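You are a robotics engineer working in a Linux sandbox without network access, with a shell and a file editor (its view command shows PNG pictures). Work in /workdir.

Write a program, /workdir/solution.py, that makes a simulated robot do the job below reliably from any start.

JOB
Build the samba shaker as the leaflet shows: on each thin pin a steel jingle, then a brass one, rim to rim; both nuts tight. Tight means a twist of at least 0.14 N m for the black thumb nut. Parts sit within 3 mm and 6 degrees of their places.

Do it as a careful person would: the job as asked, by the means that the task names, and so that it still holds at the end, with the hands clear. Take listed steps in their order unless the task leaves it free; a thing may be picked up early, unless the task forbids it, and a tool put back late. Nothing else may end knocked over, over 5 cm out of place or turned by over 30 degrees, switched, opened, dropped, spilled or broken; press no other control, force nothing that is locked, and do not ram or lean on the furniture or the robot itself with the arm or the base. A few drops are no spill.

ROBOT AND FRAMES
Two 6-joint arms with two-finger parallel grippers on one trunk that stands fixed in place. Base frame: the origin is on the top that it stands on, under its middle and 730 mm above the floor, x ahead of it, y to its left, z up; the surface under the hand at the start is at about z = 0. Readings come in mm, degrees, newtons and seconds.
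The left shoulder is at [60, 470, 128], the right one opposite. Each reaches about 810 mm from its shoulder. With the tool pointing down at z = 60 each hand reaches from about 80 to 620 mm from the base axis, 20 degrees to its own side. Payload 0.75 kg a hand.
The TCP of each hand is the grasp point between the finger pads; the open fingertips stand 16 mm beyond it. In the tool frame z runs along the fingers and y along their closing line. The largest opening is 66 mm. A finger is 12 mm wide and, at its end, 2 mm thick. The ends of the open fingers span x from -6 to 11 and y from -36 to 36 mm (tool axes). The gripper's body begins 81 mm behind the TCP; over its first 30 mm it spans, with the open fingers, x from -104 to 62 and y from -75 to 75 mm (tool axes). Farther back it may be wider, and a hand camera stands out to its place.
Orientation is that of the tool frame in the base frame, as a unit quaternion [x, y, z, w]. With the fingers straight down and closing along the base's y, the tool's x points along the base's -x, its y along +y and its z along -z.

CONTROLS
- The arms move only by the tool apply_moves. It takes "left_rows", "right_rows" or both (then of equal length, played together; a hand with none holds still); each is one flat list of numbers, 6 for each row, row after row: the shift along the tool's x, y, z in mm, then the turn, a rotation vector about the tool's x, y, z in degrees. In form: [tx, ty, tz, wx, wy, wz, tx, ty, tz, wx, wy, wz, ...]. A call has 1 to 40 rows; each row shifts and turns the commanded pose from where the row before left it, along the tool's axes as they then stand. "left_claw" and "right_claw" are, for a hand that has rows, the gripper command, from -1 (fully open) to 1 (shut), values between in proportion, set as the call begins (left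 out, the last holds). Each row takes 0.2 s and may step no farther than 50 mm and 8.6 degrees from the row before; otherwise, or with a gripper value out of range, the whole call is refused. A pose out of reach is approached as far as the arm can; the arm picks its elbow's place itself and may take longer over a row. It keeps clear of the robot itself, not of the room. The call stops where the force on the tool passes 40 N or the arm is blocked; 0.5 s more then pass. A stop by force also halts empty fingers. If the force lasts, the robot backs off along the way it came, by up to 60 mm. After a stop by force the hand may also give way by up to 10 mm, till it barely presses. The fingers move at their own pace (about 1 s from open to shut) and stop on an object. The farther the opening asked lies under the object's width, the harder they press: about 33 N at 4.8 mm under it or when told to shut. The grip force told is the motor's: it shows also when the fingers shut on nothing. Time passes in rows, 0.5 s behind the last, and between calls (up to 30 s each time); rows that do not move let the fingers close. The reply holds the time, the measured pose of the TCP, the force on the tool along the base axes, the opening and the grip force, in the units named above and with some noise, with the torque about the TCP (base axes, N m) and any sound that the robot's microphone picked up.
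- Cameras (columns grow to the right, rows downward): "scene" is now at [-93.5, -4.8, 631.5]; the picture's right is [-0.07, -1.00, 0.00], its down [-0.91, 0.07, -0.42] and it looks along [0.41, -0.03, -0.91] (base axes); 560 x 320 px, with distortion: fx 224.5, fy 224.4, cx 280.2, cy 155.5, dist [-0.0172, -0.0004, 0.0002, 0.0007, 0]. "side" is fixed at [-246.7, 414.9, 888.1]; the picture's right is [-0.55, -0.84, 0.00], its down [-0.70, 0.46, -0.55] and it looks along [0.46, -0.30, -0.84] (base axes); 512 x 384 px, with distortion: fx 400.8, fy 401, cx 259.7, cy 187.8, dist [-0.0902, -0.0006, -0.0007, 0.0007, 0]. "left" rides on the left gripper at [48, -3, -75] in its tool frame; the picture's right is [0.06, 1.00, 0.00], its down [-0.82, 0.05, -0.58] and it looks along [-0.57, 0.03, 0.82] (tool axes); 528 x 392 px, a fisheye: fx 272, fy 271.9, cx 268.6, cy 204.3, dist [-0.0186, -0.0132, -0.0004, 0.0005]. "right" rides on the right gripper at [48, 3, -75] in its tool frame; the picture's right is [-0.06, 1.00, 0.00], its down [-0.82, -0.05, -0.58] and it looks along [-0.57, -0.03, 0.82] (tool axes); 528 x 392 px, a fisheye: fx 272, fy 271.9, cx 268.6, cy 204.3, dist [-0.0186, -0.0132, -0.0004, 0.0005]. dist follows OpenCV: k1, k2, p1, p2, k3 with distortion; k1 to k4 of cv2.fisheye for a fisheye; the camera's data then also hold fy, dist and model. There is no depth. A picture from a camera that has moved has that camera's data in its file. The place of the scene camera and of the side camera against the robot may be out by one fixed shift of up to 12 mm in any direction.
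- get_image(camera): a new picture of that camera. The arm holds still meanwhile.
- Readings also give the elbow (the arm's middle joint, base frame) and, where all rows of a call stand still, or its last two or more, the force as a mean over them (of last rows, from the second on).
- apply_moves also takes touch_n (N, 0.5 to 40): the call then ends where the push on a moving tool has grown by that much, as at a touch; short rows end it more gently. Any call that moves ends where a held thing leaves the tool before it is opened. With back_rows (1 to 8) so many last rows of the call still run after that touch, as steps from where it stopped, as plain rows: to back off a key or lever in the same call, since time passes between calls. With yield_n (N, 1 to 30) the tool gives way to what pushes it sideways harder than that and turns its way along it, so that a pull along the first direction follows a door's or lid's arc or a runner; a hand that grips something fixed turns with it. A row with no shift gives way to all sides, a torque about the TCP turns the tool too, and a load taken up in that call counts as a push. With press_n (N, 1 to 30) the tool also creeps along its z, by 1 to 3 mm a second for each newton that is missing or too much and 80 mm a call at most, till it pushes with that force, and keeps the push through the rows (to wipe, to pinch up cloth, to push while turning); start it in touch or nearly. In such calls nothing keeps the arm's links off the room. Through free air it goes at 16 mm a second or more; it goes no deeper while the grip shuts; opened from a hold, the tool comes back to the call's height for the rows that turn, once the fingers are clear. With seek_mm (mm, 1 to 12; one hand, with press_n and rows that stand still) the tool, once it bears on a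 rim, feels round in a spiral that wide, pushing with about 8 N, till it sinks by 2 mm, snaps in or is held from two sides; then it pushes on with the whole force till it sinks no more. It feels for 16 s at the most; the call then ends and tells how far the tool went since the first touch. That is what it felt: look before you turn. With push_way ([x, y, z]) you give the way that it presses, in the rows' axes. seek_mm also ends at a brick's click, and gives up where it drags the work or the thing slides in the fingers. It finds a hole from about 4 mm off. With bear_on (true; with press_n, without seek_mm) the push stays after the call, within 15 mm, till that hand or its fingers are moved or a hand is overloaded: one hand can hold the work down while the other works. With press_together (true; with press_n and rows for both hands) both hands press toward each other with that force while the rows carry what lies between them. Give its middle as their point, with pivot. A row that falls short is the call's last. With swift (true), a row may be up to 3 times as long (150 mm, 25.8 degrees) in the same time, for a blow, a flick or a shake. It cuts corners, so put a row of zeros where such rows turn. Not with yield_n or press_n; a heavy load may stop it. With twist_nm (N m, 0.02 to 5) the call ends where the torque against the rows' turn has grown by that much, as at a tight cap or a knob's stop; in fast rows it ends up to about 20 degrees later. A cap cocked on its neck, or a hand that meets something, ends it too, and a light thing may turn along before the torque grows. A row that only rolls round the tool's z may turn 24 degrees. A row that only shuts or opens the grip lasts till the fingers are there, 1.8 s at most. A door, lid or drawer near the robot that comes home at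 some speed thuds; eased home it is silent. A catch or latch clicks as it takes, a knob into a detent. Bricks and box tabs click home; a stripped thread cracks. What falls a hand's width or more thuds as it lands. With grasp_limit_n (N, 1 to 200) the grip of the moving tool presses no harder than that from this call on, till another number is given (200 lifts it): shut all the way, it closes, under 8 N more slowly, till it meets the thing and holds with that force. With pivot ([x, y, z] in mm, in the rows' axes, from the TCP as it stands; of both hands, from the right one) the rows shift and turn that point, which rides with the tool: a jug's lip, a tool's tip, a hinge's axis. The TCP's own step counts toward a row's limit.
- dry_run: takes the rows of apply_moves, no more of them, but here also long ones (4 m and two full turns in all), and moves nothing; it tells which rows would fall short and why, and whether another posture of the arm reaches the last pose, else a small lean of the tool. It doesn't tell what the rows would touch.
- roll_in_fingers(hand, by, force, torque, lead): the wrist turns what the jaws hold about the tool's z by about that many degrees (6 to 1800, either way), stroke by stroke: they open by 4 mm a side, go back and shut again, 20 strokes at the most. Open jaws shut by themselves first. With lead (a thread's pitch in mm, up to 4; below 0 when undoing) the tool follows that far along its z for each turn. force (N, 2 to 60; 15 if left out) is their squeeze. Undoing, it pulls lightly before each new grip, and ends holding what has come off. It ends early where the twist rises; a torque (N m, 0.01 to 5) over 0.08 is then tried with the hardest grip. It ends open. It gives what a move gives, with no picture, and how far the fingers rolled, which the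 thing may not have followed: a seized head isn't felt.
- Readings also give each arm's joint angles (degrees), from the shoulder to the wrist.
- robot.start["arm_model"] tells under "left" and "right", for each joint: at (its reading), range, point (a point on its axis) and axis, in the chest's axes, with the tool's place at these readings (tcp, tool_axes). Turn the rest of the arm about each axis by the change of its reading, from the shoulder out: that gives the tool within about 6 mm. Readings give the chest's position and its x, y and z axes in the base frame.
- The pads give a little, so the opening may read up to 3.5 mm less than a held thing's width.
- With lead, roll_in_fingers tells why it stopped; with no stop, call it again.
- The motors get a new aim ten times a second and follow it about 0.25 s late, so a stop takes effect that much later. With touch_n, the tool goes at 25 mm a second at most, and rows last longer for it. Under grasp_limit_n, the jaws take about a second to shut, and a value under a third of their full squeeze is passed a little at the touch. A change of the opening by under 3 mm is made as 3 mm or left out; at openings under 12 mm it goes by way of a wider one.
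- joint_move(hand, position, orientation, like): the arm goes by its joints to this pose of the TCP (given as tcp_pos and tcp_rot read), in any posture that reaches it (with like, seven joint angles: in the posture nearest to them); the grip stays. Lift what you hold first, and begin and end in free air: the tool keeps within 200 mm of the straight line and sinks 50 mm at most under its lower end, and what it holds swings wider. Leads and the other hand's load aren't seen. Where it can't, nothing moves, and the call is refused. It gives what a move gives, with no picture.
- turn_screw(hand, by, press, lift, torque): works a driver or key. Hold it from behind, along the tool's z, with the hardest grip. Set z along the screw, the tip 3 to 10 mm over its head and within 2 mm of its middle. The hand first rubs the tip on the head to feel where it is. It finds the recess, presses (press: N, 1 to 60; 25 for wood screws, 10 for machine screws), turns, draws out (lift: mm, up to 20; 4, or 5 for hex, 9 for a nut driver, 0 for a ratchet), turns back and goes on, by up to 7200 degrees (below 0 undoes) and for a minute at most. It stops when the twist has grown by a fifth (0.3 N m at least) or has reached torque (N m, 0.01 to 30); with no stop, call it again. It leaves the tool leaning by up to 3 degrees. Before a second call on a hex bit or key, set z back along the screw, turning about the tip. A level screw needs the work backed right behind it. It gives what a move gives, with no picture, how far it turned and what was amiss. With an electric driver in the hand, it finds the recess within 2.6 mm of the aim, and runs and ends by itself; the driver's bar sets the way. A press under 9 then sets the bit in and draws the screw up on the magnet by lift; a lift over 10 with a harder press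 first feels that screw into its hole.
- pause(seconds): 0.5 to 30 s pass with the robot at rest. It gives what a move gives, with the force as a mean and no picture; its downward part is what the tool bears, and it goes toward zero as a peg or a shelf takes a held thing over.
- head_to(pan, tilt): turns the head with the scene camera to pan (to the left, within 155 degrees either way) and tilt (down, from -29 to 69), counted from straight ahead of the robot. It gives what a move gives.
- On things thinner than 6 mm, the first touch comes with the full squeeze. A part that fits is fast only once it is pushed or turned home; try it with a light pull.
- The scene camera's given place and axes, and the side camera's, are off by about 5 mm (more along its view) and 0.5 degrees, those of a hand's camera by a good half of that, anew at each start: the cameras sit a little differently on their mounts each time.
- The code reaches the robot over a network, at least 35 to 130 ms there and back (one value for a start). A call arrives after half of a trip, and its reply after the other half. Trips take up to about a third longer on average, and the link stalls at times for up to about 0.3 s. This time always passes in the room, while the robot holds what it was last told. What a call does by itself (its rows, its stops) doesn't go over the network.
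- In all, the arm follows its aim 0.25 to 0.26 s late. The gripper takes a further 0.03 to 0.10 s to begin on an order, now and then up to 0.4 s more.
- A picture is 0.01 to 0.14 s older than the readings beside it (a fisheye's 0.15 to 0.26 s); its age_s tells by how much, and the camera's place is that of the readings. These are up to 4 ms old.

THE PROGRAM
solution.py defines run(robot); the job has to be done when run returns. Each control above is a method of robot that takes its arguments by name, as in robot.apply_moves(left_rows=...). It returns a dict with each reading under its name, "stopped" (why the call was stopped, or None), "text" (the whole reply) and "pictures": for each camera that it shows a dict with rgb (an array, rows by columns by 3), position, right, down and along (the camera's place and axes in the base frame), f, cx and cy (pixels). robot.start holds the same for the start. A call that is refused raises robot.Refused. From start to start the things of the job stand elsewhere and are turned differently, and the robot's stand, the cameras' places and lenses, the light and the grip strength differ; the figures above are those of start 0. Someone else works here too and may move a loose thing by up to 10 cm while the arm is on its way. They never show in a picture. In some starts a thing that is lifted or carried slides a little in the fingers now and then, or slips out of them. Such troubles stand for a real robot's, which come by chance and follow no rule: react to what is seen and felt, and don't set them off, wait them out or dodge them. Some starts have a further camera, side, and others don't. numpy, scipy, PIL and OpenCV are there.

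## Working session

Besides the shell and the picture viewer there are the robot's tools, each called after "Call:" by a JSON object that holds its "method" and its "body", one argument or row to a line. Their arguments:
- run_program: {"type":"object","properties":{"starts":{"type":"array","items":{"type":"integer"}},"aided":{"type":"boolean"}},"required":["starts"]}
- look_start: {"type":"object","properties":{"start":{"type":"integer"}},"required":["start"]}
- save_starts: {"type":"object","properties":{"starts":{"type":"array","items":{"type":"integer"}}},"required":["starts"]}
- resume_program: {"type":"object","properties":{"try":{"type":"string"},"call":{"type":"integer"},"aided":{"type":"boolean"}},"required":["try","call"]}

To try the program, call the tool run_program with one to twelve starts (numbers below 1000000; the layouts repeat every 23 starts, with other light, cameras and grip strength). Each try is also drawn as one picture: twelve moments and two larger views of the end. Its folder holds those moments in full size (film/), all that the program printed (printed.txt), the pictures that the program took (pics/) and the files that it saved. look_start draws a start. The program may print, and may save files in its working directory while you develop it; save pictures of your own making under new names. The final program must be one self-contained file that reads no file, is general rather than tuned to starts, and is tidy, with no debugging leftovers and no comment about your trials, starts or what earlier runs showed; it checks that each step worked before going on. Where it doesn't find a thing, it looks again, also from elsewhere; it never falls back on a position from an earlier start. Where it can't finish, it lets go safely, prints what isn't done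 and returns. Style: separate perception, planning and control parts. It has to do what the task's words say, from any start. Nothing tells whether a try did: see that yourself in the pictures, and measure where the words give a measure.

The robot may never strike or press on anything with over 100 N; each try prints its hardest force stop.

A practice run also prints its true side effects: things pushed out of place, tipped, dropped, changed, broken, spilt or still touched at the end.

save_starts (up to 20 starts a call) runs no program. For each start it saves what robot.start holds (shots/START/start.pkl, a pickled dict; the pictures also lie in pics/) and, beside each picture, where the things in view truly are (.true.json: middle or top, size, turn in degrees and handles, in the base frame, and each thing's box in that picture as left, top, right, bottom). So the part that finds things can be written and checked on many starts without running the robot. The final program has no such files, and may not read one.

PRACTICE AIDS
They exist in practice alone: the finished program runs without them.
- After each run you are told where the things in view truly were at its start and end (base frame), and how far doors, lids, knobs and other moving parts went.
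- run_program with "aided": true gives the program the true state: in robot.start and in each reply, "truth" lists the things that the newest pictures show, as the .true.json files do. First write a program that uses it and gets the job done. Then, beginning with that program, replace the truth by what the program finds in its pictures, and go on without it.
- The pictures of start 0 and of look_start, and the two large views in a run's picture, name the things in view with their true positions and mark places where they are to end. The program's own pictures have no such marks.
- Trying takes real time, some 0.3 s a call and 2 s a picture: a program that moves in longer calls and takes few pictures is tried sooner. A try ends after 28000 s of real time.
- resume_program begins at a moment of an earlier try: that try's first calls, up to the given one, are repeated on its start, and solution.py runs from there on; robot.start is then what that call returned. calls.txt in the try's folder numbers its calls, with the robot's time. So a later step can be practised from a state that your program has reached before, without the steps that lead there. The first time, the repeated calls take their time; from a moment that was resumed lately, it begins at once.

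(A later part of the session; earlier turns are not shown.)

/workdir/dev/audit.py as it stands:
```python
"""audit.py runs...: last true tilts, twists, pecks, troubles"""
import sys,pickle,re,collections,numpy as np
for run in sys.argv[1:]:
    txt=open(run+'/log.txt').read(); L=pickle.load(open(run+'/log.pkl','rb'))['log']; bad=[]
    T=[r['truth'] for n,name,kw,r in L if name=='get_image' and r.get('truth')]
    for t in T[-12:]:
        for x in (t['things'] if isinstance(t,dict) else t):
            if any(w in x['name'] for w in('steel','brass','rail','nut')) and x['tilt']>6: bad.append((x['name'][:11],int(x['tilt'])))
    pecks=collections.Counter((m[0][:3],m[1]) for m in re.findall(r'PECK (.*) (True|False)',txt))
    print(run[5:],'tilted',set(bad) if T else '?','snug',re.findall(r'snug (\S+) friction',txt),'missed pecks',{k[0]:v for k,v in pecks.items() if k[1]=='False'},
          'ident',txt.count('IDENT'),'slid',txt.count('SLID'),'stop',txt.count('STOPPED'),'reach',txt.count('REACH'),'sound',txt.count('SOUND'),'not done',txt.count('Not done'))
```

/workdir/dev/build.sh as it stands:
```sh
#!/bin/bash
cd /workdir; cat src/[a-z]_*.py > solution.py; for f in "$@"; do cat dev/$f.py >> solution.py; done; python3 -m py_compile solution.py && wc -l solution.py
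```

```bash
cd /workdir && sed -n 1800,2249p solution.py
```

```text
        self.use(arm)
        arm.travel(self.room(), carry_pose(transfer.grasp), opening=transfer.opening)
        seen = self.sight(arm, part)
        for _ in range(3):
            aimed = transfer.grasp
            arm.line(backed_off(aimed, part.top - place(aimed, (4, 0, FINGERTIP))[2] + 8))
            seen |= self.sight(arm, part)
            if np.linalg.norm((transfer.grasp - aimed)[:3, 3]) < 3:
                break
        if not seen and not part.astray:
            part.lose(part.pose)
            raise Mishap(f"the {part.kind.name} doesn't show")
        arm.line(backed_off(transfer.grasp, 1), 6)
        arm.settle(transfer.grasp, GRIPS[part.kind].tool_point, 0.8, 1.1, 0.02 if part.kind.period else 0.1)

    def pick(self, transfer):
        arm, part, grip = transfer.arm, transfer.part, GRIPS[transfer.part.kind]
        part.failed_grasps.append((arm, transfer.grasp))
        self.approach(transfer)
        hold = inverse(arm.tool) @ part.pose
        hold[1, 3] -= place(hold, UP * grip.height)[1]
        arm.set_opening(0)
        if not arm.grips(grip.width):
            part.lose(part.pose)
            raise Mishap(f"the fingers have missed the {part.kind.name}")
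        arm.load, arm.hold, arm.first_hold, part.held, part.known = part, hold, hold, True, False
        part.failed_grasps.clear()
        arm.rise()
        self.look(arm)

    def release(self, arm):
        """Lets go of a part, which counts as astray until it has been seen."""
        part, where = arm.load, arm.load_pose
        arm.set_opening(GRIPS[part.kind].width + 8)
        arm.load, arm.askew = None, False
        part.lose(where)
        return part

    def put_down(self, arm, goal):
        """Lowers a held part to where a pose of the tool has it, or until it bears, and lets go."""
        where = goal @ arm.hold
        self.use(arm)
        arm.travel(self.room(), carry_pose(goal, arm.load.kind, arm.hold))
        self.look(arm)
        goal = where @ inverse(arm.hold)
        arm.poise(goal, 26 if arm.askew else 8)
        arm.dip(goal, arm.hold[:3, 3], 2, patience=2)
        self.release(arm)
        arm.rise()

    def set_down(self, arm):
        goal = plan_set_down(arm, self.room())
        if goal is None:
            raise Mishap(f"there is no room to put the {arm.load.kind.name} down")
        self.put_down(arm, goal)

    def recover(self):
        """After a mishap: lets go of all but a well held part, rises and looks at everything anew."""
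        for arm in self.active:
            if arm.load is not None and not arm.grips(GRIPS[arm.load.kind].width):
                self.release(arm)
            if arm.load is None:
                arm.set_opening(min(66, max(arm.opening + 8, 32)))
            arm.rise()
        if self.world.frame.known:
            self.world.estimate.loosen(self.world.frame, (3, 3, 0.02))
        self.overview()

    def withdraw(self):
        """Puts down or lets go of what the hands hold, and parks them."""
        for arm in self.arms:
            if arm.load is not None:
                self.set_down(arm)
        self.recover()


class Mounter:
    """Slips a held part over its pin, by light pecks.

    The aims count ahead of the hand and to its left; they lie a little short, as a soft arm lands long."""

    AIMS = [(-0.4, 0), (-1, 0), (-1.6, 0), (-0.4, 0), (-1, 1), (-1, -1), (0.2, 1), (0.2, -1), (0.8, 0)]
    PECKS_PER_APPROACH, YAW_TOLERANCE, ENTRY = 3, 0.1, 8.5

    def __init__(self, bench, transfer, seat):
        self.bench, self.transfer, self.seat = bench, transfer, seat
        self.arm, self.world, self.frame = transfer.arm, bench.world, bench.world.frame
        self.touch = seat.pin_top - seat.kind.mouth

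    def above(self, height, along=0.0, aside=0.0):
        return held_pose(self.transfer, self.frame.pose @ flat_pose(self.seat.along + along, aside, z=height))

    @property
    def mouth(self):
        return place(self.arm.hold, UP * self.seat.kind.mouth)

    @property
    def gap(self):
        """How far the part is over its seat."""
        return self.arm.load_pose[2, 3] - self.seat.level

    def lookout(self, farther):
        """A pose near the seat from which the whole frame shows."""
        return plan_lookout(self.arm.chain, self.bench.room(), self.above(CLEAR_HEIGHT + farther), self.frame.pose)

    def find_frame(self):
        """Measures the whole frame, from farther off if it doesn't show well."""
        for farther in (0, 25, 50):
            self.arm.travel(self.bench.room(), reined_in(self.arm.chain, self.lookout(farther)))
            if self.world.shows_frame(self.bench.look(self.arm)):
                return
            self.world.estimate.loosen(self.frame, (2, 2, 0.01))
        raise Mishap("the frame is not where it was")

    def look_closely(self):
        view = self.bench.look(self.arm)
        if view.found[self.frame] is False and not self.world.shows_frame(view):
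            raise Mishap("the frame is not where it was")

    def lower(self, aim):
        """Lowers the part through the top of its pin and, if it gets in, on to just over its seat."""
        along, aside, _ = turn(UP * self.transfer.give_heading) @ (*aim, 0)
        arm, goal = self.arm, self.above(self.touch, along, aside)
        arm.settle(goal, self.mouth, yaw=self.YAW_TOLERANCE)
        if arm.dip(goal, self.mouth, self.ENTRY, self.YAW_TOLERANCE) > self.ENTRY and self.gap > 4:
            arm.line(self.above(self.seat.level + 2.5), 6, free=False)

    def peck(self, aim):
        """Tries once to bring the part down to its seat and tells whether it is there."""
        self.arm.poise(self.above(self.touch), 7)
        self.arm.regain_step()
        self.look_closely()
        self.lower(aim)
        self.world.estimate.loosen(self.frame, (0.6, 0.6, 0.004))
        if self.gap < self.seat.near_enough + 2:
            self.bench.look(self.arm)
        return -4 < self.gap < self.seat.near_enough

    def mount(self):
        """Returns the part, let go at its seat."""
        arm, bench = self.arm, self.bench
        bench.use(arm)
        for index, aim in enumerate(self.AIMS):
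            if index % self.PECKS_PER_APPROACH == 0:
                self.find_frame()
                arm.travel(bench.room(), self.above(CLEAR_HEIGHT))
            if self.peck(aim):
                return bench.release(arm)
        arm.askew = True
        raise Mishap(f"the {self.seat} doesn't go on")

    def sits_well(self, part):
        """Looks, from several sides if need be, whether the part sits at its seat."""
        self.arm.rise()
        over = self.arm.tool
        for roll in (0, 0.8, -0.8):
            if roll:
                self.arm.travel(self.bench.room(), shifted(over @ flat_pose(0, 0, roll), UP * 10))
            if self.world.sits_well(self.bench.look(self.arm), part):
                return True
        return False


class RailMounter(Mounter):
    """The rail hides the frame from above and has seven holes to meet, so it is felt into place."""

    PECKS_PER_APPROACH, YAW_TOLERANCE = 1, 0.003

    def lookout(self, farther):
        side = np.sign(place(inverse(self.frame.pose), self.arm.chain.shoulder)[1])
        return self.above(CLEAR_HEIGHT + farther, aside=(55 + farther) * side)

    def look_closely(self):
        self.bench.look(self.arm)

    def lower(self, aim):
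        super().lower(aim)
        before = np.inf
        while 5 < self.gap < before - 3:
            before = self.gap
            self.arm.seek(3)
            self.world.estimate.loosen(self.frame, (4, 4, 0.02))
        if self.gap < 5 and self.arm.in_step:
            self.arm.dip(self.above(self.seat.level), self.mouth, 5)


class NutDriver:
    """Screws a nut down with one hand while the other holds the frame by its far handle."""

    FIRM, TIGHT = 0.25, 0.18
    LAST_TURN, MOST_TURNS = np.radians(27), 11

    def __init__(self, bench, seat):
        self.bench, self.seat, self.nut = bench, seat, seat.part
        self.world, self.frame = bench.world, bench.world.frame
        self.arm = self.holder = None

    def handle(self, end):
        """The handle at the nut's end of the frame (1) or at the far one (-1)."""
        return self.frame.pose @ flat_pose(end * np.sign(self.seat.along) * HANDLE_MIDDLE, 0)

    def hold_frame(self, arm, end, tilt):
        grip, bench = GRIPS[FRAME], self.bench
        heading = best_grasp(arm.chain, bench.room(), FRAME, self.handle(end), tilt, grip.opening)[1]

        def grasp():
            return grasp_pose(FRAME, self.handle(end), heading, tilt)

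        bench.use(arm)
        arm.travel(bench.room(), carry_pose(grasp()), opening=grip.opening)
        bench.check_frame(arm)
        arm.line(shifted(grasp(), UP * 30))
        if bench.look(arm).found[self.frame] is False:
            arm.rise()
            bench.check_frame(arm)
            arm.line(shifted(grasp(), UP * 30))
        arm.line(shifted(grasp(), UP * 3), 10)
        arm.settle(grasp(), grip.tool_point, 0.8, 2.5)
        arm.set_opening(0)
        if not arm.grips(grip.width):
            raise Mishap("the fingers have missed the handle")
        self.world.estimate.loosen(self.frame, (1, 1, 0.006))

    def let_go(self, arm):
        arm.set_opening(GRIPS[FRAME].opening)
        arm.rise()
        self.world.estimate.loosen(self.frame, (1, 1, 0.006))

    def pull_closer(self):
        """Draws the frame lengthwise toward the arm that is to turn the nut."""
        arm = min(self.bench.arms, key=lambda a: np.linalg.norm(self.handle(1)[:3, 3] - a.chain.shoulder)
                  - np.linalg.norm(self.handle(-1)[:3, 3] - a.chain.shoulder))
        shift = unit((self.handle(1) - self.handle(-1))[:3, 3]) * 40
        self.hold_frame(arm, 1, TILTS[-2])
        arm.line(shifted(arm.tool, shift), 4, free=False)
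        self.frame.put(*(self.frame.pose[:3, 3] + shift)[:2], yaw_of(self.frame.pose), sigma=8)
        self.let_go(arm)
        self.bench.overview()

    def grasp(self, heading):
        return grasp_pose(NUT, pose(self.nut.pose[:3, 3]), heading, 0)

    def reach_nut(self, heading):
        arm, bench = self.arm, self.bench
        bench.active.append(arm)
        arm.travel(bench.room(), plan_lookout(arm.chain, bench.room(), carry_pose(self.grasp(heading)), self.frame.pose),
                   opening=GRIPS[NUT].opening)
        if self.world.inspect(bench.check_frame(arm), self.nut) is None:
            self.nut.lose(self.nut.pose)
            raise Mishap("the nut is not seen on its stud")
        arm.line(self.grasp(heading_of(arm.tool)), 8)

    def snug(self, friction):
        """Turns on by small steps until the nut is firm; returns the twist reached, in N m."""
        twists = [0.0]
        for _ in range(9):
            self.arm.roll(self.LAST_TURN / 9, 0.03)
            twists.append(self.arm.twist - friction)
            if np.mean(twists[-2:]) > self.FIRM:
                break
        return max(np.convolve(twists, (0.5, 0.5)))

    def screw_down(self, first, last):
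        """Turns the nut stroke by stroke between two headings and tells whether it got tight."""
        arm, frictions, turned = self.arm, [], 0.0
        natural = (first + last) / 2
        while turned < 2 * np.pi * self.MOST_TURNS:
            arm.roll(natural + wrapped(heading_of(arm.tool) - natural) - first)
            frictions.append(abs(arm.twist))
            self.world.estimate.loosen(self.frame, (1, 1, 0.004))
            self.bench.look(arm)
            arm.settle(self.grasp(first), GRIPS[NUT].tool_point, 1.2, 1.5, 0.1, 3)
            arm.set_opening(0)
            if not arm.grips(GRIPS[NUT].width):
                raise Mishap("the fingers have missed the nut")
            start, stroke = arm.joints, max(first - last - self.LAST_TURN, 0.5)
            stopped = arm.roll(stroke, 0.17, PITCH * stroke / (2 * np.pi), twist_nm=0.1)
            stroke = (arm.joints - start) @ arm.chain.roll
            turned += max(stroke, 1)
            tight = stopped and self.snug(np.mean(frictions)) > self.TIGHT
            self.nut.level = max(RAIL_TOP, self.nut.level - PITCH * stroke / (2 * np.pi))
            arm.set_opening(GRIPS[NUT].width + 11)
            if tight:
                return True
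        return False

    def tighten(self):
        """Tells whether the nut ends tight and down on the rail."""
        roles = plan_roles(self.bench.arms, self.bench.room(), self.nut.pose, self.handle(-1))
        if roles is None:
            self.pull_closer()
            return False
        self.arm, self.holder, tilt = roles
        self.hold_frame(self.holder, -1, tilt)
        first, last = plan_sweep(self.arm.chain, self.bench.room(self.nut), self.nut.pose)
        self.reach_nut((first + last) / 2)
        tight = self.screw_down(first, last)
        self.nut.level = RAIL_TOP
        self.arm.rise()
        self.let_go(self.holder)
        self.arm.travel(self.bench.room(), plan_lookout(
            self.arm.chain, self.bench.room(), carry_pose(self.grasp((first + last) / 2)), self.frame.pose))
        return self.world.sits_well(self.bench.look(self.arm), self.nut) and tight


# ======================================================================================
# THE JOB
# ======================================================================================


class Seat:
    """A part's place on the frame."""

    def __init__(self, frame, kind, along, level):
        self.frame, self.kind, self.along, self.level = frame, kind, along, level
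        self.pin_top = STUD_TOP if along in STUDS or kind is RAIL else PIN_TOP
        self.near_enough = {NUT: 1.8, RAIL: 4.5}.get(kind, 6.5)
        self.part, self.tight = None, kind is not NUT

    def __str__(self):
        return f"{self.kind.name} at {self.along:+.0f} mm along the frame"

    @property
    def pose(self):
        return self.frame.pose @ flat_pose(self.along, 0, z=self.level)

    @property
    def filled(self):
        return self.part is not None and self.part.parent is self.frame

    @property
    def done(self):
        return self.filled and self.tight

    def fits(self, part):
        """Whether a part that was found by itself lies in this seat."""
        shift = (part.pose - self.pose)[:3, 3]
        return np.hypot(*shift[:2]) < 3.5 and -7 < shift[2] < 3 and angle_between(part.pose[:3, 2], UP) < 12

    def take(self, part):
        part.put(self.along, 0, level=self.level, parent=self.frame, sigma=0.6)
        self.part, part.astray = part, False


class Job:
    """The leaflet's steps in their order, each tried again after a mishap."""

    ATTEMPTS = 14

    def __init__(self, robot):
        self.bench = Bench(robot)
        self.world = self.bench.world
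        steps = ((STEEL, THIN_PINS, BAR_TOP), (BRASS, THIN_PINS, BAR_TOP + STEEL.height),
                 (SPACER, (0.0,) + STUDS, BAR_TOP), (RAIL, (0.0,), RAIL_TOP - RAIL.height), (NUT, STUDS, THREAD_START))
        self.seats = [Seat(self.world.frame, kind, x, level) for kind, places, level in steps for x in places]
        self.transfer = None

    def spare(self, kind):
        return [t for t in self.world.things if t.kind is kind and t.parent is not self.world.frame]

    def gather(self, kind):
        """Makes sure that the whereabouts of all stray parts, and of one part of a kind at least, are known."""
        for _ in range(2):
            missing = [t for t in self.world.parts if t.kind is kind and not t.known]
            if not any(t.astray for t in missing) and not self.bench.find(lambda: self.spare(kind)):
                missing[0].lose(self.world.frame.pose)
            for part in self.world.parts:
                if part.astray and not part.known:
                    self.bench.track_down(part)
            if self.spare(kind):
                return
        raise Unfinished(f"no {kind.name} is to be seen")

    def plan(self, seat):
        """The cheapest way to bring a part to a seat, or else a step nearer to it; the nearest stray goes first."""
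        spare = sorted(self.spare(seat.kind), key=lambda t: np.linalg.norm((t.pose - seat.pose)[:3, 3]))
        groups = [[t] for t in spare if t.astray] + [[t for t in spare if not t.astray]]
        for group in filter(None, groups):
            transfer = plan_transfer([TransferPlanner(self.bench.arms, self.bench.room(t), t, seat.pose) for t in group])
            if transfer.cost < np.inf:
                return transfer
        raise Unfinished(f"no {seat.kind.name} can be brought to its place")

    def advance(self, seat):
        """Does the next thing that a seat needs."""
        bench, world = self.bench, self.world
        if not bench.find(lambda: world.frame.known):
            raise Unfinished("the frame is nowhere to be seen")
        if seat.filled:
            seat.tight = NutDriver(bench, seat).tighten()
            return
        carrier = next((arm for arm in bench.arms if arm.load is not None), None)
        if carrier is None:
            self.gather(seat.kind)
            for part in filter(seat.fits, self.spare(seat.kind)):
                seat.take(part)
                return
            self.transfer = self.plan(seat)
            bench.pick(self.transfer)
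        elif self.transfer is None or (carrier.askew and self.transfer.spot is None):
            bench.set_down(carrier)
            return
        if self.transfer.spot is not None:
            transfer, self.transfer = self.transfer, None
            bench.put_down(transfer.arm, held_pose(transfer, transfer.spot))
            return
        mounter = (RailMounter if seat.kind is RAIL else Mounter)(bench, self.transfer, seat)
        seat.take(mounter.mount())
        if not mounter.sits_well(seat.part):
            seat.part.lose(seat.pose)

    def persist(self, step, done):
        """Repeats a step, with a fresh start after each mishap; tells whether it got done."""
        troubled = False
        for _ in range(self.ATTEMPTS):
            try:
                if troubled:
                    self.bench.recover()
                troubled = False
                step()
                if done():
                    return True
            except Mishap as mishap:
                print(f"Trying again: {mishap}")
                troubled = True
        return False

    def fill(self, seat):
        if not seat.done and not self.persist(lambda: self.advance(seat), lambda: seat.done):
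            raise Unfinished(f"the {seat} could not be fitted")

    def assemble(self):
        for seat in self.seats:
            self.fill(seat)

    def build(self):
        try:
            if not self.persist(self.bench.calibrate, lambda: True):
                raise Unfinished("the hands can't look round")
            self.assemble()
        except Unfinished as trouble:
            print(f"Giving up: {trouble}")
        if not self.persist(self.bench.withdraw, lambda: True):
            print("The hands could not be withdrawn")
        for seat in (s for s in self.seats if not s.done):
            print(f"Not done: the {seat}")


def run(robot):
    Job(robot).build()
```

```bash
cd /workdir && cat dev/x3.py && cat dev/hooks.py | head -120 && cat dev/ev.sh
```

```text
# ---- injected drops
RNG=None; DROPPED=set()
_travel=Arm.travel
def travel(self,room,goal,**o):
    global RNG
    if RNG is None: RNG=np.random.default_rng(int(abs(REC.start['left_tcp_pos'][0])*10))
    p=self.load
    if p is not None and id(p) not in DROPPED:
        DROPPED.add(id(p))
        if RNG.random()<{STEEL:.5,BRASS:.5,SPACER:.7,NUT:1,RAIL:.6}[p.kind]:
            self.rise(); ps=plan_route(self.chain,room,self.joints,goal,hand_points(self.opening))
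            self.drive(ps[:int(RNG.uniform(.15,.95)*len(ps))+1])
            try: self.line(self.tool@pose(rotation=turn(RNG.normal(0,.02 if p.kind is RAIL else .13,3))))
            except Mishap: pass
            self.set_opening(66); self.note(self.robot.pause(seconds=1.5))
            raise Mishap('DROP %s at %s'%(p.kind.name,self.load_pose[:3,3]))
    return _travel(self,room,goal,**o)
Arm.travel=travel


# ---- development hooks
import pickle, time, sys, traceback, os
np.set_printoptions(precision=1, suppress=True, linewidth=220)
class Rec:
    def __init__(s, robot): s.r=robot; s.start=robot.start; s.Refused=robot.Refused; s.n=0; s.t=0; s.log=[]
    def __getattr__(s, name):
        if name.startswith('__') or name=='r': raise AttributeError(name)
        def f(**kw):
            s.n+=1
            r=getattr(s.r,name)(**kw); s.t=r.get('t',s.t)
            if r.get('stopped') and 'torque grew' not in r['stopped']: say('  STOPPED',name,r['stopped'][:200])
            if 'out of reach' in r['text']: say('  REACH',[l[-130:] for l in r['text'].split('\n') if 'out of reach' in l])
            if 'sound' in r['text'].lower() or 'heard' in r['text'].lower(): say('  SOUND',[l for l in r['text'].split('\n') if 'sound' in l.lower() or 'heard' in l.lower()])
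            if name in('roll_in_fingers',) or 'seek_mm' in kw: say('   TEXT',[l for l in r['text'].split('\n') if not l.startswith(('left_','right_','chest','head pan','t:'))])
            s.log.append((s.n,name,kw,{k:v for k,v in r.items() if k not in('pictures',)})); return r
        return f
REC=None
LOG=open('log.txt','w')
def say(*a):
    print('[%d]'%(REC.n if REC else 0),*a,file=LOG,flush=True)
    if str(a[0]).startswith(('END','   STOP','   SOUND','!')): print('[%d]'%(REC.n if REC else 0),*a)
def wrap(cls,name,after=None,before=None):
    f0=getattr(cls,name)
    def f(self,*a,**k):
        c=before(self,*a,**k) if before else None
        r=f0(self,*a,**k)
        if after: after(self,r,c,*a,**k)
        return r
    setattr(cls,name,f)
def overlay(view,world,scale=2,extra=()):
    p=view.aim(); im=cv2.resize(np.ascontiguousarray(p.rgb[...,::-1]).astype(np.uint8),None,fx=scale,fy=scale,interpolation=cv2.INTER_CUBIC)
    items=[(s,t.pose) for t in world.things if t.kind is not LEAFLET for s in t.kind.shapes+t.kind.extras]+[(s,w()) for s,w in view.riders[2:]]+list(extra)
    for s,w in items:
        pts,_=s.edges(w,p.camera,0.02,16)
        for x,y in (p.pixels(pts)+.5)*scale-.5:
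            if abs(x)<4000 and abs(y)<4000: cv2.circle(im,(int(x*16),int(y*16)),10,(255,0,255),-1,cv2.LINE_AA,4)
    return im
VIEWS=[]; NOTE=[]; FITS=[]; HOLD=[]
wrap(Fit,'__init__',lambda self,*a,**k:FITS.append(self))
def m_before(self,view,thing,*a): FITS.clear(); return thing.pose.copy()
def m_after(self,r,p0,view,thing,*a):
    f=FITS[-1] if FITS else None
    if r is not None and f is not None and view.joints is not None: NOTE.append('%s%s %.2f %s'%(thing.kind.name[:3],('' if len(FITS)<2 else 'WIDE') if r else '!!!',f.support,(f.pose[:3,3]-p0[:3,3]) if thing.kind is not BOARD else ''))
    if not thing.kind.period and thing.parent is not self.frame and view.joints is not None: say('   measure',NOTE[-1] if r is not None and NOTE else 'unseen'); NOTE.clear()
wrap(World,'measure',m_after,m_before)
def l_after(self,view,c,arm):
    h=''
    if arm.load is not None: f,g=HOLD; h='hold %.2f/%.2f %s tilt %s'%(f.support,g.support,arm.hold[:3,3],np.degrees(np.arcsin(arm.hold[:2,2])))
    view.n=REC.n; say('   look',arm.side,'z %.0f'%arm.tool[2,3],h,' | '.join(NOTE)); NOTE.clear()
    cv2.imwrite('v%04d.jpg'%REC.n,overlay(view,self.world,1.5),[1,88])
    VIEWS.append(dict(n=REC.n,side=arm.side,camera=view.camera(),mount=arm.eye.mount(),opening=arm.opening,load=arm.load and arm.load.kind.name,hold=arm.hold,things=[(t.kind.name,t.pose) for t in self.world.things]))
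def h_after(self,r,c,*a):
    HOLD[:]=FITS[-2:]
    if r[0].support<0.25 or r[1]: say('   SLID' if r[1] else '   askew','%.2f %.2f'%tuple(f.support for f in HOLD))
wrap(HandEye,'measure_load',h_after)
wrap(Bench,'look',l_after,lambda *a:NOTE.clear())
def s_after(self,r,n0,goal,point=(0,0,0),*a,**k): say('   settle',r,REC.n-n0,place(self.tool,point)-place(goal,point),'rot',np.degrees(turn_vector(self.tool[:3,:3]@goal[:3,:3].T)))
wrap(Arm,'settle',s_after,lambda *a,**k:REC.n)
def li_after(self,r,c,goal,*a,**k):
    if k.get('free') is False: say('   push',self.tool[:3,3]-goal[:3,3],'F',self.force)
wrap(Arm,'line',li_after)
wrap(Arm,'dip',lambda self,r,c,goal,point,*a,**k:say('   dip',place(self.tool,point)-place(goal,point),'rot',np.degrees(turn_vector(self.tool[:3,:3]@goal[:3,:3].T)),'F',self.force))
wrap(Mounter,'peck',lambda self,r,c,aim:say('   PECK',self.seat.kind.name,r,'gap %.1f'%self.gap))
wrap(Arm,'set_opening',lambda self,r,c,o,**k:say('   opening',o,'->',self.opening))
wrap(Job,'plan',lambda self,r,c,seat,*a:say('PLAN t=%.0f'%REC.t,seat,'cost %.1f'%r.cost,r.arm and r.arm.side,'tilt %.0f'%np.degrees(r.tilt),'from',r.part.pose[:3,3],'head %.0f %.0f'%tuple(np.degrees([r.take_heading,r.give_heading])),'to',seat.pose[:3,3],'' if r.spot is None else 'via %s lean %.0f'%(r.spot[:3,3],angle_between(r.spot[:3,2],UP))))
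wrap(Arm,'roll',lambda self,r,c,a,*b,**k:say('   roll %.0f'%np.degrees(a),r,'at %.0f'%np.degrees(self.joints[5]),'M',self.twist,'F',self.force))
wrap(NutDriver,'snug',lambda self,r,c,f:say('snug %.2f friction %.2f level %.1f'%(r,f,self.nut.level)))
def o_after(self,view,c):
    cv2.imwrite('v%04d.jpg'%REC.n,overlay(view,self.world,2),[1,88]); say('   overview missing',[t.kind.name for t in self.world.everything if not t.known and not t.held])
wrap(Bench,'overview',o_after)
def print(*a,**k):
    import builtins
    if 'file' not in k and not str(a[0]).startswith('['): say('-' if str(a[0]).startswith('Not done') else '!',*[str(x)[:110] for x in a])
    else: builtins.print(*a,**k)
wrap(World,'inspect',lambda self,r,c,view,part:say('   inspect %.2f'%FITS[-1].support,r))
wrap(Mounter,'sits_well',lambda self,r,c,part:r or say('NOTSEATED',self.seat))
wrap(NutDriver,'tighten',lambda self,r,c:r or say('NOTTIGHT',self.seat))
def truth_near(name,c):
    t=[e for e in REC.log if e[1]=='get_image'][-1][3].get('truth')
    if not t: return ''
    t=t['things'] if isinstance(t,dict) else t
    x=[x for x in t if name in x['name']]
    if not x: return 'truth none'
    x=min(x,key=lambda x:np.linalg.norm(x['centre']-c)); return 'truth %s tilt %d yaw %d'%([int(v) for v in x['centre']],x['tilt'],x['yaw'])
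IDENT=[]
def i_before(self,views,part,spot,room,*a):
    FITS.clear()
    IDENT.append(dict(n=REC.n,kind=part.kind.name,spot=spot,views=[v.n for v in views],cameras=[v.camera() for v in views],tools=[v.riders[0][1]() for v in views],table=views[0].picture.table,things=[(t.kind.name,t.pose,t.parent is self.frame) for t in self.things]))
def i_after(self,r,c,views,part,spot,room,*a):
    mid=place(part.pose,UP*part.kind.height/2) if r else spot[:3,3]
    fits=sorted(((f.support,f) for f in FITS),key=lambda e:-e[0]); shown=[]
    for m,f in fits:
        if all(angle_between(f.pose[:3,2],g.pose[:3,2])>25 for _,g in shown): shown.append((m,f))
    say('IDENT',part.kind.name,r,mid,'lean %.0f'%angle_between(part.pose[:3,2],UP),'|',' '.join('%.2f@%.0f'%(m,angle_between(f.pose[:3,2],UP)) for m,f in shown[:3]),'|',truth_near(part.kind.name,mid))
    ims=[]
    for v in views:
        im=overlay(v,self,2); x,y=np.clip((v.picture.pixels(mid)*2).astype(int),130,[1056-130,784-130]); ims.append(im[y-130:y+130,x-130:x+130])
    cv2.imwrite('i%04d.jpg'%REC.n,np.hstack(ims),[1,90])
wrap(World,'identify',i_after,i_before)
import types
_m=types.ModuleType('sol'); sys.modules['sol']=_m
for _k,_v in list(globals().items()):
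    if isinstance(_v,type) and _v.__module__==Job.__module__ or isinstance(_v,type) and _v.__module__=='sol': setattr(_m,_k,_v)
for _v in list(vars(_m).values()):
    if isinstance(_v,type): _v.__module__='sol'
KINDS={k:v for k,v in globals().items() if isinstance(v,Kind)}
class Pk(pickle.Pickler):
    def persistent_id(s,o):
        if isinstance(o,Kind): return [k for k,v in KINDS.items() if v is o][0]
        if isinstance(o,Rec): return 'robot'
        if isinstance(o,(Fit,View)): return 'none'
class Un(pickle.Unpickler):
    def persistent_load(s,k): return REC if k=='robot' else None if k=='none' else KINDS[k]
def checkpoint(job):
    with open('ck%d.pkl'%REC.n,'wb') as f: Pk(f).dump((job,REC.n))
wrap(Job,'fill',None,lambda self,seat:seat.done or checkpoint(self))
def run(robot):
    global REC
#!/bin/bash
# unusual events of runs
for r in "$@"; do echo "== $r $(python3 /workdir/dev/audit.py $r | sed -E 's/.*snug (.*) ident.*/\1/')"; grep "Trying\|Giving\|SLID\|askew\|NOTSE\|NOTTI\|IDENT.*False\|IDENT.*lean [1-9]\|REACH\|SOUND\|left the tool\|Not done" $r/log.txt | grep -v "Trying again: stopped in row" | sed -E 's/ +/ /g; s/apply_moves stopped in row . //' | cut -c1-110; done
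```

```bash
cd /workdir && dev/build.sh hooks x3
```

```text
2400 solution.py
```

Call:
{"method": "run_program", "body": {
  "starts": [101,105,109,113,117,121]
}}

```text
start 101: the program ran to its end; ended at 1685 s after 1001 calls; force stops 0; side effects: none; picture: runs/032_start101/film.png
truly, at the start (base frame, mm): green shaker frame middle [265.0, -100.0, 32.0], turned -90.0 degrees; steel jingle middle [346.0, 240.0, 28.0], turned -98.0 degrees; steel jingle middle [423.0, 229.0, 28.0], turned -98.0 degrees; steel jingle middle [335.0, 162.0, 28.0], turned -98.0 degrees; steel jingle middle [412.0, 152.0, 28.0], turned -98.0 degrees; brass jingle middle [395.0, -347.0, 23.0], turned -115.0 degrees; brass jingle middle [465.0, -380.0, 23.0], turned -115.0 degrees; brass jingle middle [362.0, -418.0, 23.0], turned -115.0 degrees; brass jingle middle [433.0, -451.0, 23.0], turned -115.0 degrees; red spacer middle [189.0, 232.0, 15.0], turned -15.0 degrees; red spacer middle [182.0, -86.0, 15.0], turned -123.0 degrees; red spacer middle [223.0, -253.0, 15.0], turned 16.0 degrees; yellow top rail middle [395.0, -119.0, 5.0], turned -94.0 degrees; black thumb nut middle [192.0, -326.0, 10.0], turned 46.0 degrees; black thumb nut middle [158.0, -232.0, 10.0], turned -21.0 degrees; jingle peg board middle [379.0, 196.0, 16.0], turned -98.0 degrees
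truly, at the end (base frame, mm): green shaker frame middle [267.0, -102.0, 32.0], turned -91.0 degrees; steel jingle middle [267.0, -197.0, 16.0], turned -48.0 degrees; steel jingle middle [267.0, -63.0, 16.0], turned -150.0 degrees; steel jingle middle [266.0, -143.0, 16.0], turned 134.0 degrees; steel jingle middle [267.0, -7.0, 16.0], turned -144.0 degrees; brass jingle middle [277.0, -204.0, 36.0], turned -122.0 degrees; brass jingle middle [267.0, -61.0, 23.0], turned 29.0 degrees; brass jingle middle [265.0, -197.0, 23.0], turned -116.0 degrees; brass jingle middle [266.0, -141.0, 23.0], turned 6.0 degrees; red spacer middle [189.0, 232.0, 15.0], turned -15.0 degrees; red spacer middle [182.0, -86.0, 15.0], turned -123.0 degrees; red spacer middle [223.0, -253.0, 15.0], turned 16.0 degrees; yellow top rail middle [395.0, -119.0, 5.0], turned -94.0 degrees; black thumb nut middle [192.0, -326.0, 10.0], turned 46.0 degrees; black thumb nut middle [158.0, -232.0, 10.0], turned -21.0 degrees; jingle peg board middle [410.0, -401.0, 16.0], turned -115.0 degrees
[50] ! Trying again: DROP steel jingle at [293.2 117.3  92.3]
[124] ! Trying again: DROP steel jingle at [351.2 100.2  92.5]
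[161] ! Trying again: the steel jingle is not where it was
[304] ! Trying again: DROP steel jingle at [352.6  69.6  86.3]
[328] ! Trying again: the steel jingle is not where it was
[400] ! Trying again: DROP brass jingle at [ 262.4 -196.4   83.6]
[488] ! Trying again: DROP brass jingle at [ 270.4 -203.2   86.6]
[543] ! Trying again: DROP brass jingle at [ 387.5 -273.8   86.6]
[564] ! Trying again: the brass jingle is not where it was
[683] ! Trying again: DROP brass jingle at [ 354.6 -132.    87.8]
[998] ! Giving up: no brass jingle is to be seen
[1001] END robot t 1685 real 1251 cpu 239

start 105: the program ran to its end; ended at 2320 s after 1392 calls; force stops 0; side effects: none; picture: runs/032_start105/film.png
truly, at the start (base frame, mm): green shaker frame middle [264.0, -26.0, 32.0], turned -92.0 degrees; steel jingle middle [365.0, 278.0, 28.0], turned -95.0 degrees; steel jingle middle [442.0, 271.0, 28.0], turned -95.0 degrees; steel jingle middle [359.0, 200.0, 28.0], turned -95.0 degrees; steel jingle middle [436.0, 194.0, 28.0], turned -95.0 degrees; brass jingle middle [305.0, -334.0, 23.0], turned -87.0 degrees; brass jingle middle [383.0, -330.0, 23.0], turned -87.0 degrees; brass jingle middle [308.0, -412.0, 23.0], turned -87.0 degrees; brass jingle middle [386.0, -408.0, 23.0], turned -87.0 degrees; red spacer middle [82.0, 84.0, 15.0], turned 108.0 degrees; red spacer middle [150.0, 33.0, 15.0], turned 99.0 degrees; red spacer middle [223.0, -314.0, 15.0], turned -142.0 degrees; yellow top rail middle [358.0, -125.0, 5.0], turned -83.0 degrees; black thumb nut middle [163.0, -61.0, 10.0], turned -18.0 degrees; black thumb nut middle [434.0, -113.0, 10.0], turned 149.0 degrees; jingle peg board middle [345.0, -371.0, 16.0], turned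 -87.0 degrees
truly, at the end (base frame, mm): green shaker frame middle [261.0, -32.0, 32.0], turned -93.0 degrees; steel jingle middle [257.0, -127.0, 16.0], turned -2.0 degrees; steel jingle middle [260.0, -72.0, 16.0], turned 62.0 degrees; steel jingle middle [262.0, 8.0, 16.0], turned -132.0 degrees; brass jingle middle [259.0, -72.0, 23.0], turned -46.0 degrees; brass jingle middle [265.0, 63.0, 23.0], turned -11.0 degrees; brass jingle middle [256.0, -126.0, 23.0], turned -79.0 degrees; brass jingle middle [263.0, 9.0, 23.0], turned 66.0 degrees; red spacer middle [268.0, 104.0, 27.0], turned 140.0 degrees; red spacer middle [254.0, -167.0, 27.0], turned 93.0 degrees; red spacer middle [261.0, -31.0, 27.0], turned 67.0 degrees; yellow top rail middle [262.0, -31.0, 46.0], turned -93.0 degrees; black thumb nut middle [254.0, -167.0, 61.0], turned -115.0 degrees; black thumb nut middle [268.0, 103.0, 61.0], turned -48.0 degrees; jingle peg board middle [341.0, -374.0, 16.0], turned -88.0 degrees; tube rattle middle [635.0, 550.0, 70.0], turned -90.0 degrees
[49] ! Trying again: DROP steel jingle at [363.1  28.5  84.4]
[121] ! Trying again: DROP steel jingle at [274.4 -66.1  86.6]
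[231] ! Trying again: DROP steel jingle at [323.3  49.7  87. ]
[296] ! Trying again: DROP steel jingle at [329.1 111.3  86.7]
[366] ! Trying again: DROP brass jingle at [ 303.2 -201.9   85.3]
[467] ! Trying again: DROP brass jingle at [ 388.6 -163.2   89.1]
[574] ! Trying again: DROP brass jingle at [321.4   8.5  85.8]
[595] ! Trying again: the brass jingle is not where it was
[662] ! Trying again: DROP spacer at [266.6 -67.1  84.7]
[779] ! Trying again: the spacer is not where it was
[817] ! Trying again: DROP spacer at [ 255.2 -129.3   86.7]
[951] ! Trying again: DROP thumb nut at [186.  -82.8  87.1]
[1013] ! Trying again: the thumb nut is not where it was
[1211] ! Trying again: DROP thumb nut at [407.4 -50.8  86.6]
[1392] END robot t 2320 real 2439 cpu 309

start 109: the program ran to its end; ended at 3491 s after 1989 calls; force stops 0; side effects: none; picture: runs/032_start109/film.png
truly, at the start (base frame, mm): green shaker frame middle [166.0, 25.0, 32.0], turned -90.0 degrees; steel jingle middle [329.0, 316.0, 28.0], turned -101.0 degrees; steel jingle middle [406.0, 301.0, 28.0], turned -101.0 degrees; steel jingle middle [314.0, 239.0, 28.0], turned -101.0 degrees; steel jingle middle [391.0, 224.0, 28.0], turned -101.0 degrees; brass jingle middle [188.0, -279.0, 23.0], turned -106.0 degrees; brass jingle middle [263.0, -300.0, 23.0], turned -106.0 degrees; brass jingle middle [166.0, -354.0, 23.0], turned -106.0 degrees; brass jingle middle [242.0, -375.0, 23.0], turned -106.0 degrees; red spacer middle [56.0, 130.0, 15.0], turned -4.0 degrees; red spacer middle [70.0, 35.0, 15.0], turned 71.0 degrees; red spacer middle [-51.0, -172.0, 15.0], turned 136.0 degrees; yellow top rail middle [231.0, 9.0, 5.0], turned -93.0 degrees; black thumb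 nut middle [112.0, -54.0, 10.0], turned 156.0 degrees; black thumb nut middle [-6.0, -115.0, 10.0], turned -31.0 degrees; shaker leaflet middle [488.0, -95.0, 133.0], turned -82.0 degrees
truly, at the end (base frame, mm): green shaker frame middle [164.0, 21.0, 32.0], turned -90.0 degrees; steel jingle middle [164.0, -75.0, 16.0], turned -159.0 degrees; steel jingle middle [163.0, 60.0, 16.0], turned -165.0 degrees; steel jingle middle [164.0, -20.0, 16.0], turned -151.0 degrees; steel jingle middle [163.0, 116.0, 16.0], turned -39.0 degrees; brass jingle middle [166.0, 117.0, 26.0], turned 130.0 degrees; brass jingle middle [163.0, 61.0, 23.0], turned -22.0 degrees; brass jingle middle [164.0, -74.0, 23.0], turned -24.0 degrees; brass jingle middle [163.0, -19.0, 23.0], turned -43.0 degrees; red spacer middle [165.0, 21.0, 27.0], turned -124.0 degrees; red spacer middle [163.0, 157.0, 27.0], turned 10.0 degrees; red spacer middle [164.0, -113.0, 27.0], turned 119.0 degrees; yellow top rail middle [164.0, 21.0, 46.0], turned -90.0 degrees; black thumb nut middle [164.0, 156.0, 61.0], turned -105.0 degrees; black thumb nut middle [165.0, -114.0, 61.0], turned 52.0 degrees; tube rattle middle [535.0, 600.0, 70.0], turned -90.0 degrees
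[152] ! Trying again: DROP steel jingle at [317.1 165.7 126. ]
[259] ! Trying again: DROP brass jingle at [ 193.1 -116.2   83.5]
[390] ! Trying again: DROP brass jingle at [231.3 -67.3  86.3]
[453] ! Trying again: the brass jingle is not where it was
[540] ! Trying again: DROP brass jingle at [ 294.8 -136.6   88.8]
[955] ! Trying again: DROP spacer at [93.8 88.4 87.4]
[1102] ! Trying again: DROP spacer at [  60.  -168.7  116.4]
[1136] ! Trying again: the fingers have missed the spacer
[1245] ! Trying again: DROP spacer at [153.3 137.   85.3]
[1348] ! Trying again: DROP rail at [137.9  24.5  80. ]
[1382] ! Trying again: the fingers have missed the rail
[1474] ! Trying again: DROP thumb nut at [ 138.3 -131.4   98.6]
[1704] ! Trying again: the thumb nut is not where it was
[1740] ! Trying again: DROP thumb nut at [191.8 -44.1 109.8]
[1989] END robot t 3490 real 3513 cpu 557

start 113: the program ran to its end; ended at 1882 s after 1125 calls; force stops 0; side effects: none; picture: runs/032_start113/film.png
truly, at the start (base frame, mm): green shaker frame middle [299.0, -59.0, 32.0], turned -91.0 degrees; steel jingle middle [386.0, 254.0, 28.0], turned -90.0 degrees; steel jingle middle [464.0, 254.0, 28.0], turned -90.0 degrees; steel jingle middle [386.0, 176.0, 28.0], turned -90.0 degrees; steel jingle middle [464.0, 176.0, 28.0], turned -90.0 degrees; brass jingle middle [383.0, -322.0, 23.0], turned -81.0 degrees; brass jingle middle [460.0, -309.0, 23.0], turned -81.0 degrees; brass jingle middle [395.0, -399.0, 23.0], turned -81.0 degrees; brass jingle middle [472.0, -386.0, 23.0], turned -81.0 degrees; red spacer middle [547.0, 311.0, 15.0], turned 38.0 degrees; red spacer middle [233.0, 105.0, 15.0], turned -169.0 degrees; red spacer middle [154.0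, -339.0, 15.0], turned 69.0 degrees; yellow top rail middle [459.0, -41.0, 5.0], turned -75.0 degrees; black thumb nut middle [196.0, -15.0, 10.0], turned -165.0 degrees; black thumb nut middle [14.0, -287.0, 10.0], turned 137.0 degrees; jingle peg board middle [425.0, 215.0, 16.0], turned -90.0 degrees
truly, at the end (base frame, mm): green shaker frame middle [275.0, -62.0, 32.0], turned -88.0 degrees; steel jingle middle [279.0, -157.0, 16.0], turned -120.0 degrees; steel jingle middle [274.0, -23.0, 16.0], turned -149.0 degrees; steel jingle middle [277.0, -102.0, 16.0], turned -133.0 degrees; steel jingle middle [273.0, 33.0, 16.0], turned -149.0 degrees; brass jingle middle [279.0, -157.0, 23.0], turned -59.0 degrees; brass jingle middle [273.0, 33.0, 23.0], turned -15.0 degrees; brass jingle middle [277.0, -102.0, 23.0], turned -36.0 degrees; brass jingle middle [274.0, -22.0, 23.0], turned -42.0 degrees; red spacer middle [270.0, 73.0, 27.0], turned 18.0 degrees; red spacer middle [279.0, -197.0, 27.0], turned 52.0 degrees; red spacer middle [274.0, -62.0, 27.0], turned 98.0 degrees; yellow top rail middle [275.0, -63.0, 46.0], turned -89.0 degrees; black thumb nut middle [270.0, 72.0, 61.0], turned -9.0 degrees; black thumb nut middle [279.0, -197.0, 61.0], turned -140.0 degrees; jingle peg board middle [423.0, -356.0, 16.0], turned -80.0 degrees
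[324] ! Trying again: stopped in row 3 (right hand): the held thing left the tool; the commanded pose is now the measu
[423] ! Trying again: DROP spacer at [300.8 -49.8  83.4]
[457] ! Trying again: the fingers have missed the spacer
[559] ! Trying again: the spacer is not where it was
[658] ! Trying again: DROP thumb nut at [ 248.  -200.1   85.6]
[707] ! Trying again: stopped in row 5 (right hand): the held thing left the tool; the commanded pose is now the measu
[946] ! Trying again: DROP thumb nut at [249.5  44.   83.7]
[1125] END robot t 1882 real 2155 cpu 280

start 117: the program ran to its end; ended at 2366 s after 1388 calls; force stops 1, the hardest at 40 N; side effects: none; picture: runs/032_start117/film.png
truly, at the start (base frame, mm): green shaker frame middle [215.0, -50.0, 32.0], turned -90.0 degrees; steel jingle middle [304.0, 276.0, 28.0], turned -98.0 degrees; steel jingle middle [381.0, 264.0, 28.0], turned -98.0 degrees; steel jingle middle [292.0, 198.0, 28.0], turned -98.0 degrees; steel jingle middle [370.0, 187.0, 28.0], turned -98.0 degrees; brass jingle middle [294.0, -301.0, 23.0], turned -83.0 degrees; brass jingle middle [371.0, -291.0, 23.0], turned -83.0 degrees; brass jingle middle [303.0, -378.0, 23.0], turned -83.0 degrees; brass jingle middle [381.0, -369.0, 23.0], turned -83.0 degrees; red spacer middle [108.0, 335.0, 15.0], turned 36.0 degrees; red spacer middle [110.0, -78.0, 15.0], turned 13.0 degrees; red spacer middle [168.0, -124.0, 15.0], turned -23.0 degrees; yellow top rail middle [352.0, -46.0, 5.0], turned -75.0 degrees; black thumb nut middle [222.0, -466.0, 10.0], turned -110.0 degrees; black thumb nut middle [120.0, -38.0, 10.0], turned -8.0 degrees; shaker leaflet middle [548.0, -67.0, 133.0], turned -94.0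 degrees
truly, at the end (base frame, mm): green shaker frame middle [216.0, -33.0, 32.0], turned -91.0 degrees; steel jingle middle [214.0, -128.0, 16.0], turned -89.0 degrees; steel jingle middle [216.0, -72.0, 16.0], turned -136.0 degrees; steel jingle middle [218.0, 63.0, 16.0], turned -151.0 degrees; brass jingle middle [216.0, -73.0, 23.0], turned 155.0 degrees; brass jingle middle [218.0, 63.0, 23.0], turned -121.0 degrees; brass jingle middle [215.0, -127.0, 23.0], turned 68.0 degrees; brass jingle middle [216.0, 8.0, 23.0], turned 73.0 degrees; red spacer middle [219.0, 103.0, 27.0], turned 36.0 degrees; red spacer middle [216.0, -33.0, 27.0], turned -159.0 degrees; red spacer middle [213.0, -168.0, 27.0], turned -41.0 degrees; yellow top rail middle [215.0, -33.0, 46.0], turned -91.0 degrees; black thumb nut middle [214.0, -168.0, 61.0], turned 94.0 degrees; black thumb nut middle [218.0, 102.0, 61.0], turned 57.0 degrees; jingle peg board middle [334.0, -337.0, 16.0], turned -84.0 degrees; tube rattle middle [585.0, 550.0, 70.0], turned -90.0 degrees
[50] ! Trying again: DROP steel jingle at [327.3  79.2  89.8]
[154] ! Trying again: DROP steel jingle at [328.4 110.9  89.3]
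[253] ! Trying again: DROP brass jingle at [ 301.9 -315.6   89.7]
[330] ! Trying again: DROP brass jingle at [ 272.2 -180.1   89.8]
[431] ! Trying again: DROP brass jingle at [ 339.1 -144.6   86.7]
[497] ! Trying again: DROP brass jingle at [ 356.4 -125.7   87. ]
[518] ! Trying again: the brass jingle is not where it was
[584] ! Trying again: DROP spacer at [139.7 -59.5  87.4]
[701] ! Trying again: DROP spacer at [ 192.  -150.1   84. ]
[767] ! Trying again: the spacer is not where it was
[875] ! Trying again: DROP rail at [293.6 -34.   85.2]
[945] ! Trying again: DROP thumb nut at [ 244.1 -415.7   86.6]
[1010] ! Trying again: stopped in row 1 (right hand): the force on the tool passed its limit at 40 N (the readings are 
[1195] ! Trying again: DROP thumb nut at [149.2  -6.6  80.9]
[1388] END robot t 2366 real 2512 cpu 315

start 121: the program ran to its end; ended at 2201 s after 1369 calls; force stops 0; side effects: aula ganza was pushed out of place; picture: runs/032_start121/film.png
truly, at the start (base frame, mm): green shaker frame middle [265.0, -157.0, 32.0], turned -91.0 degrees; steel jingle middle [300.0, 204.0, 28.0], turned -90.0 degrees; steel jingle middle [378.0, 205.0, 28.0], turned -90.0 degrees; steel jingle middle [300.0, 126.0, 28.0], turned -90.0 degrees; steel jingle middle [378.0, 127.0, 28.0], turned -90.0 degrees; brass jingle middle [340.0, -322.0, 23.0], turned -90.0 degrees; brass jingle middle [418.0, -322.0, 23.0], turned -90.0 degrees; brass jingle middle [341.0, -400.0, 23.0], turned -90.0 degrees; brass jingle middle [419.0, -400.0, 23.0], turned -90.0 degrees; red spacer middle [367.0, -109.0, 15.0], turned -74.0 degrees; red spacer middle [123.0, -127.0, 15.0], turned -77.0 degrees; red spacer middle [92.0, -175.0, 15.0], turned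 -139.0 degrees; yellow top rail middle [168.0, 55.0, 5.0], turned 90.0 degrees; black thumb nut middle [209.0, -179.0, 10.0], turned 107.0 degrees; black thumb nut middle [151.0, -184.0, 10.0], turned 30.0 degrees; jingle peg board middle [339.0, 165.0, 16.0], turned -90.0 degrees
truly, at the end (base frame, mm): green shaker frame middle [269.0, -157.0, 32.0], turned -93.0 degrees; steel jingle middle [267.0, -198.0, 16.0], turned -73.0 degrees; steel jingle middle [270.0, -118.0, 16.0], turned -122.0 degrees; steel jingle middle [264.0, -252.0, 16.0], turned 128.0 degrees; brass jingle middle [266.0, -196.0, 23.0], turned -137.0 degrees; brass jingle middle [274.0, -62.0, 23.0], turned -76.0 degrees; brass jingle middle [264.0, -251.0, 23.0], turned -63.0 degrees; brass jingle middle [270.0, -117.0, 23.0], turned -103.0 degrees; red spacer middle [262.0, -291.0, 27.0], turned -86.0 degrees; red spacer middle [268.0, -157.0, 27.0], turned -113.0 degrees; yellow top rail middle [270.0, -157.0, 46.0], turned 87.0 degrees; black thumb nut middle [262.0, -292.0, 61.0], turned 153.0 degrees; black thumb nut middle [275.0, -22.0, 61.0], turned -65.0 degrees; jingle peg board middle [375.0, -362.0, 16.0], turned -90.0 degrees; tube rattle middle [609.0, 413.0, 70.0], turned -21.0 degrees
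[50] ! Trying again: DROP steel jingle at [ 325.7 -154.6   86.9]
[299] ! Trying again: DROP brass jingle at [ 329.1 -292.    89.9]
[366] ! Trying again: DROP brass jingle at [ 353.7 -209.2   88.7]
[469] ! Trying again: DROP spacer at [ 122.3 -163.3   85.1]
[610] ! Trying again: DROP spacer at [325.3 -63.   87.3]
[717] ! Trying again: DROP rail at [209.4 -61.2  82.6]
[992] ! Trying again: DROP thumb nut at [ 223.3 -238.4   85.6]
[1140] ! Trying again: DROP thumb nut at [257.  -55.7  86.8]
[1235] ! Trying again: the frame is not where it was
[1369] END robot t 2201 real 2287 cpu 290
```

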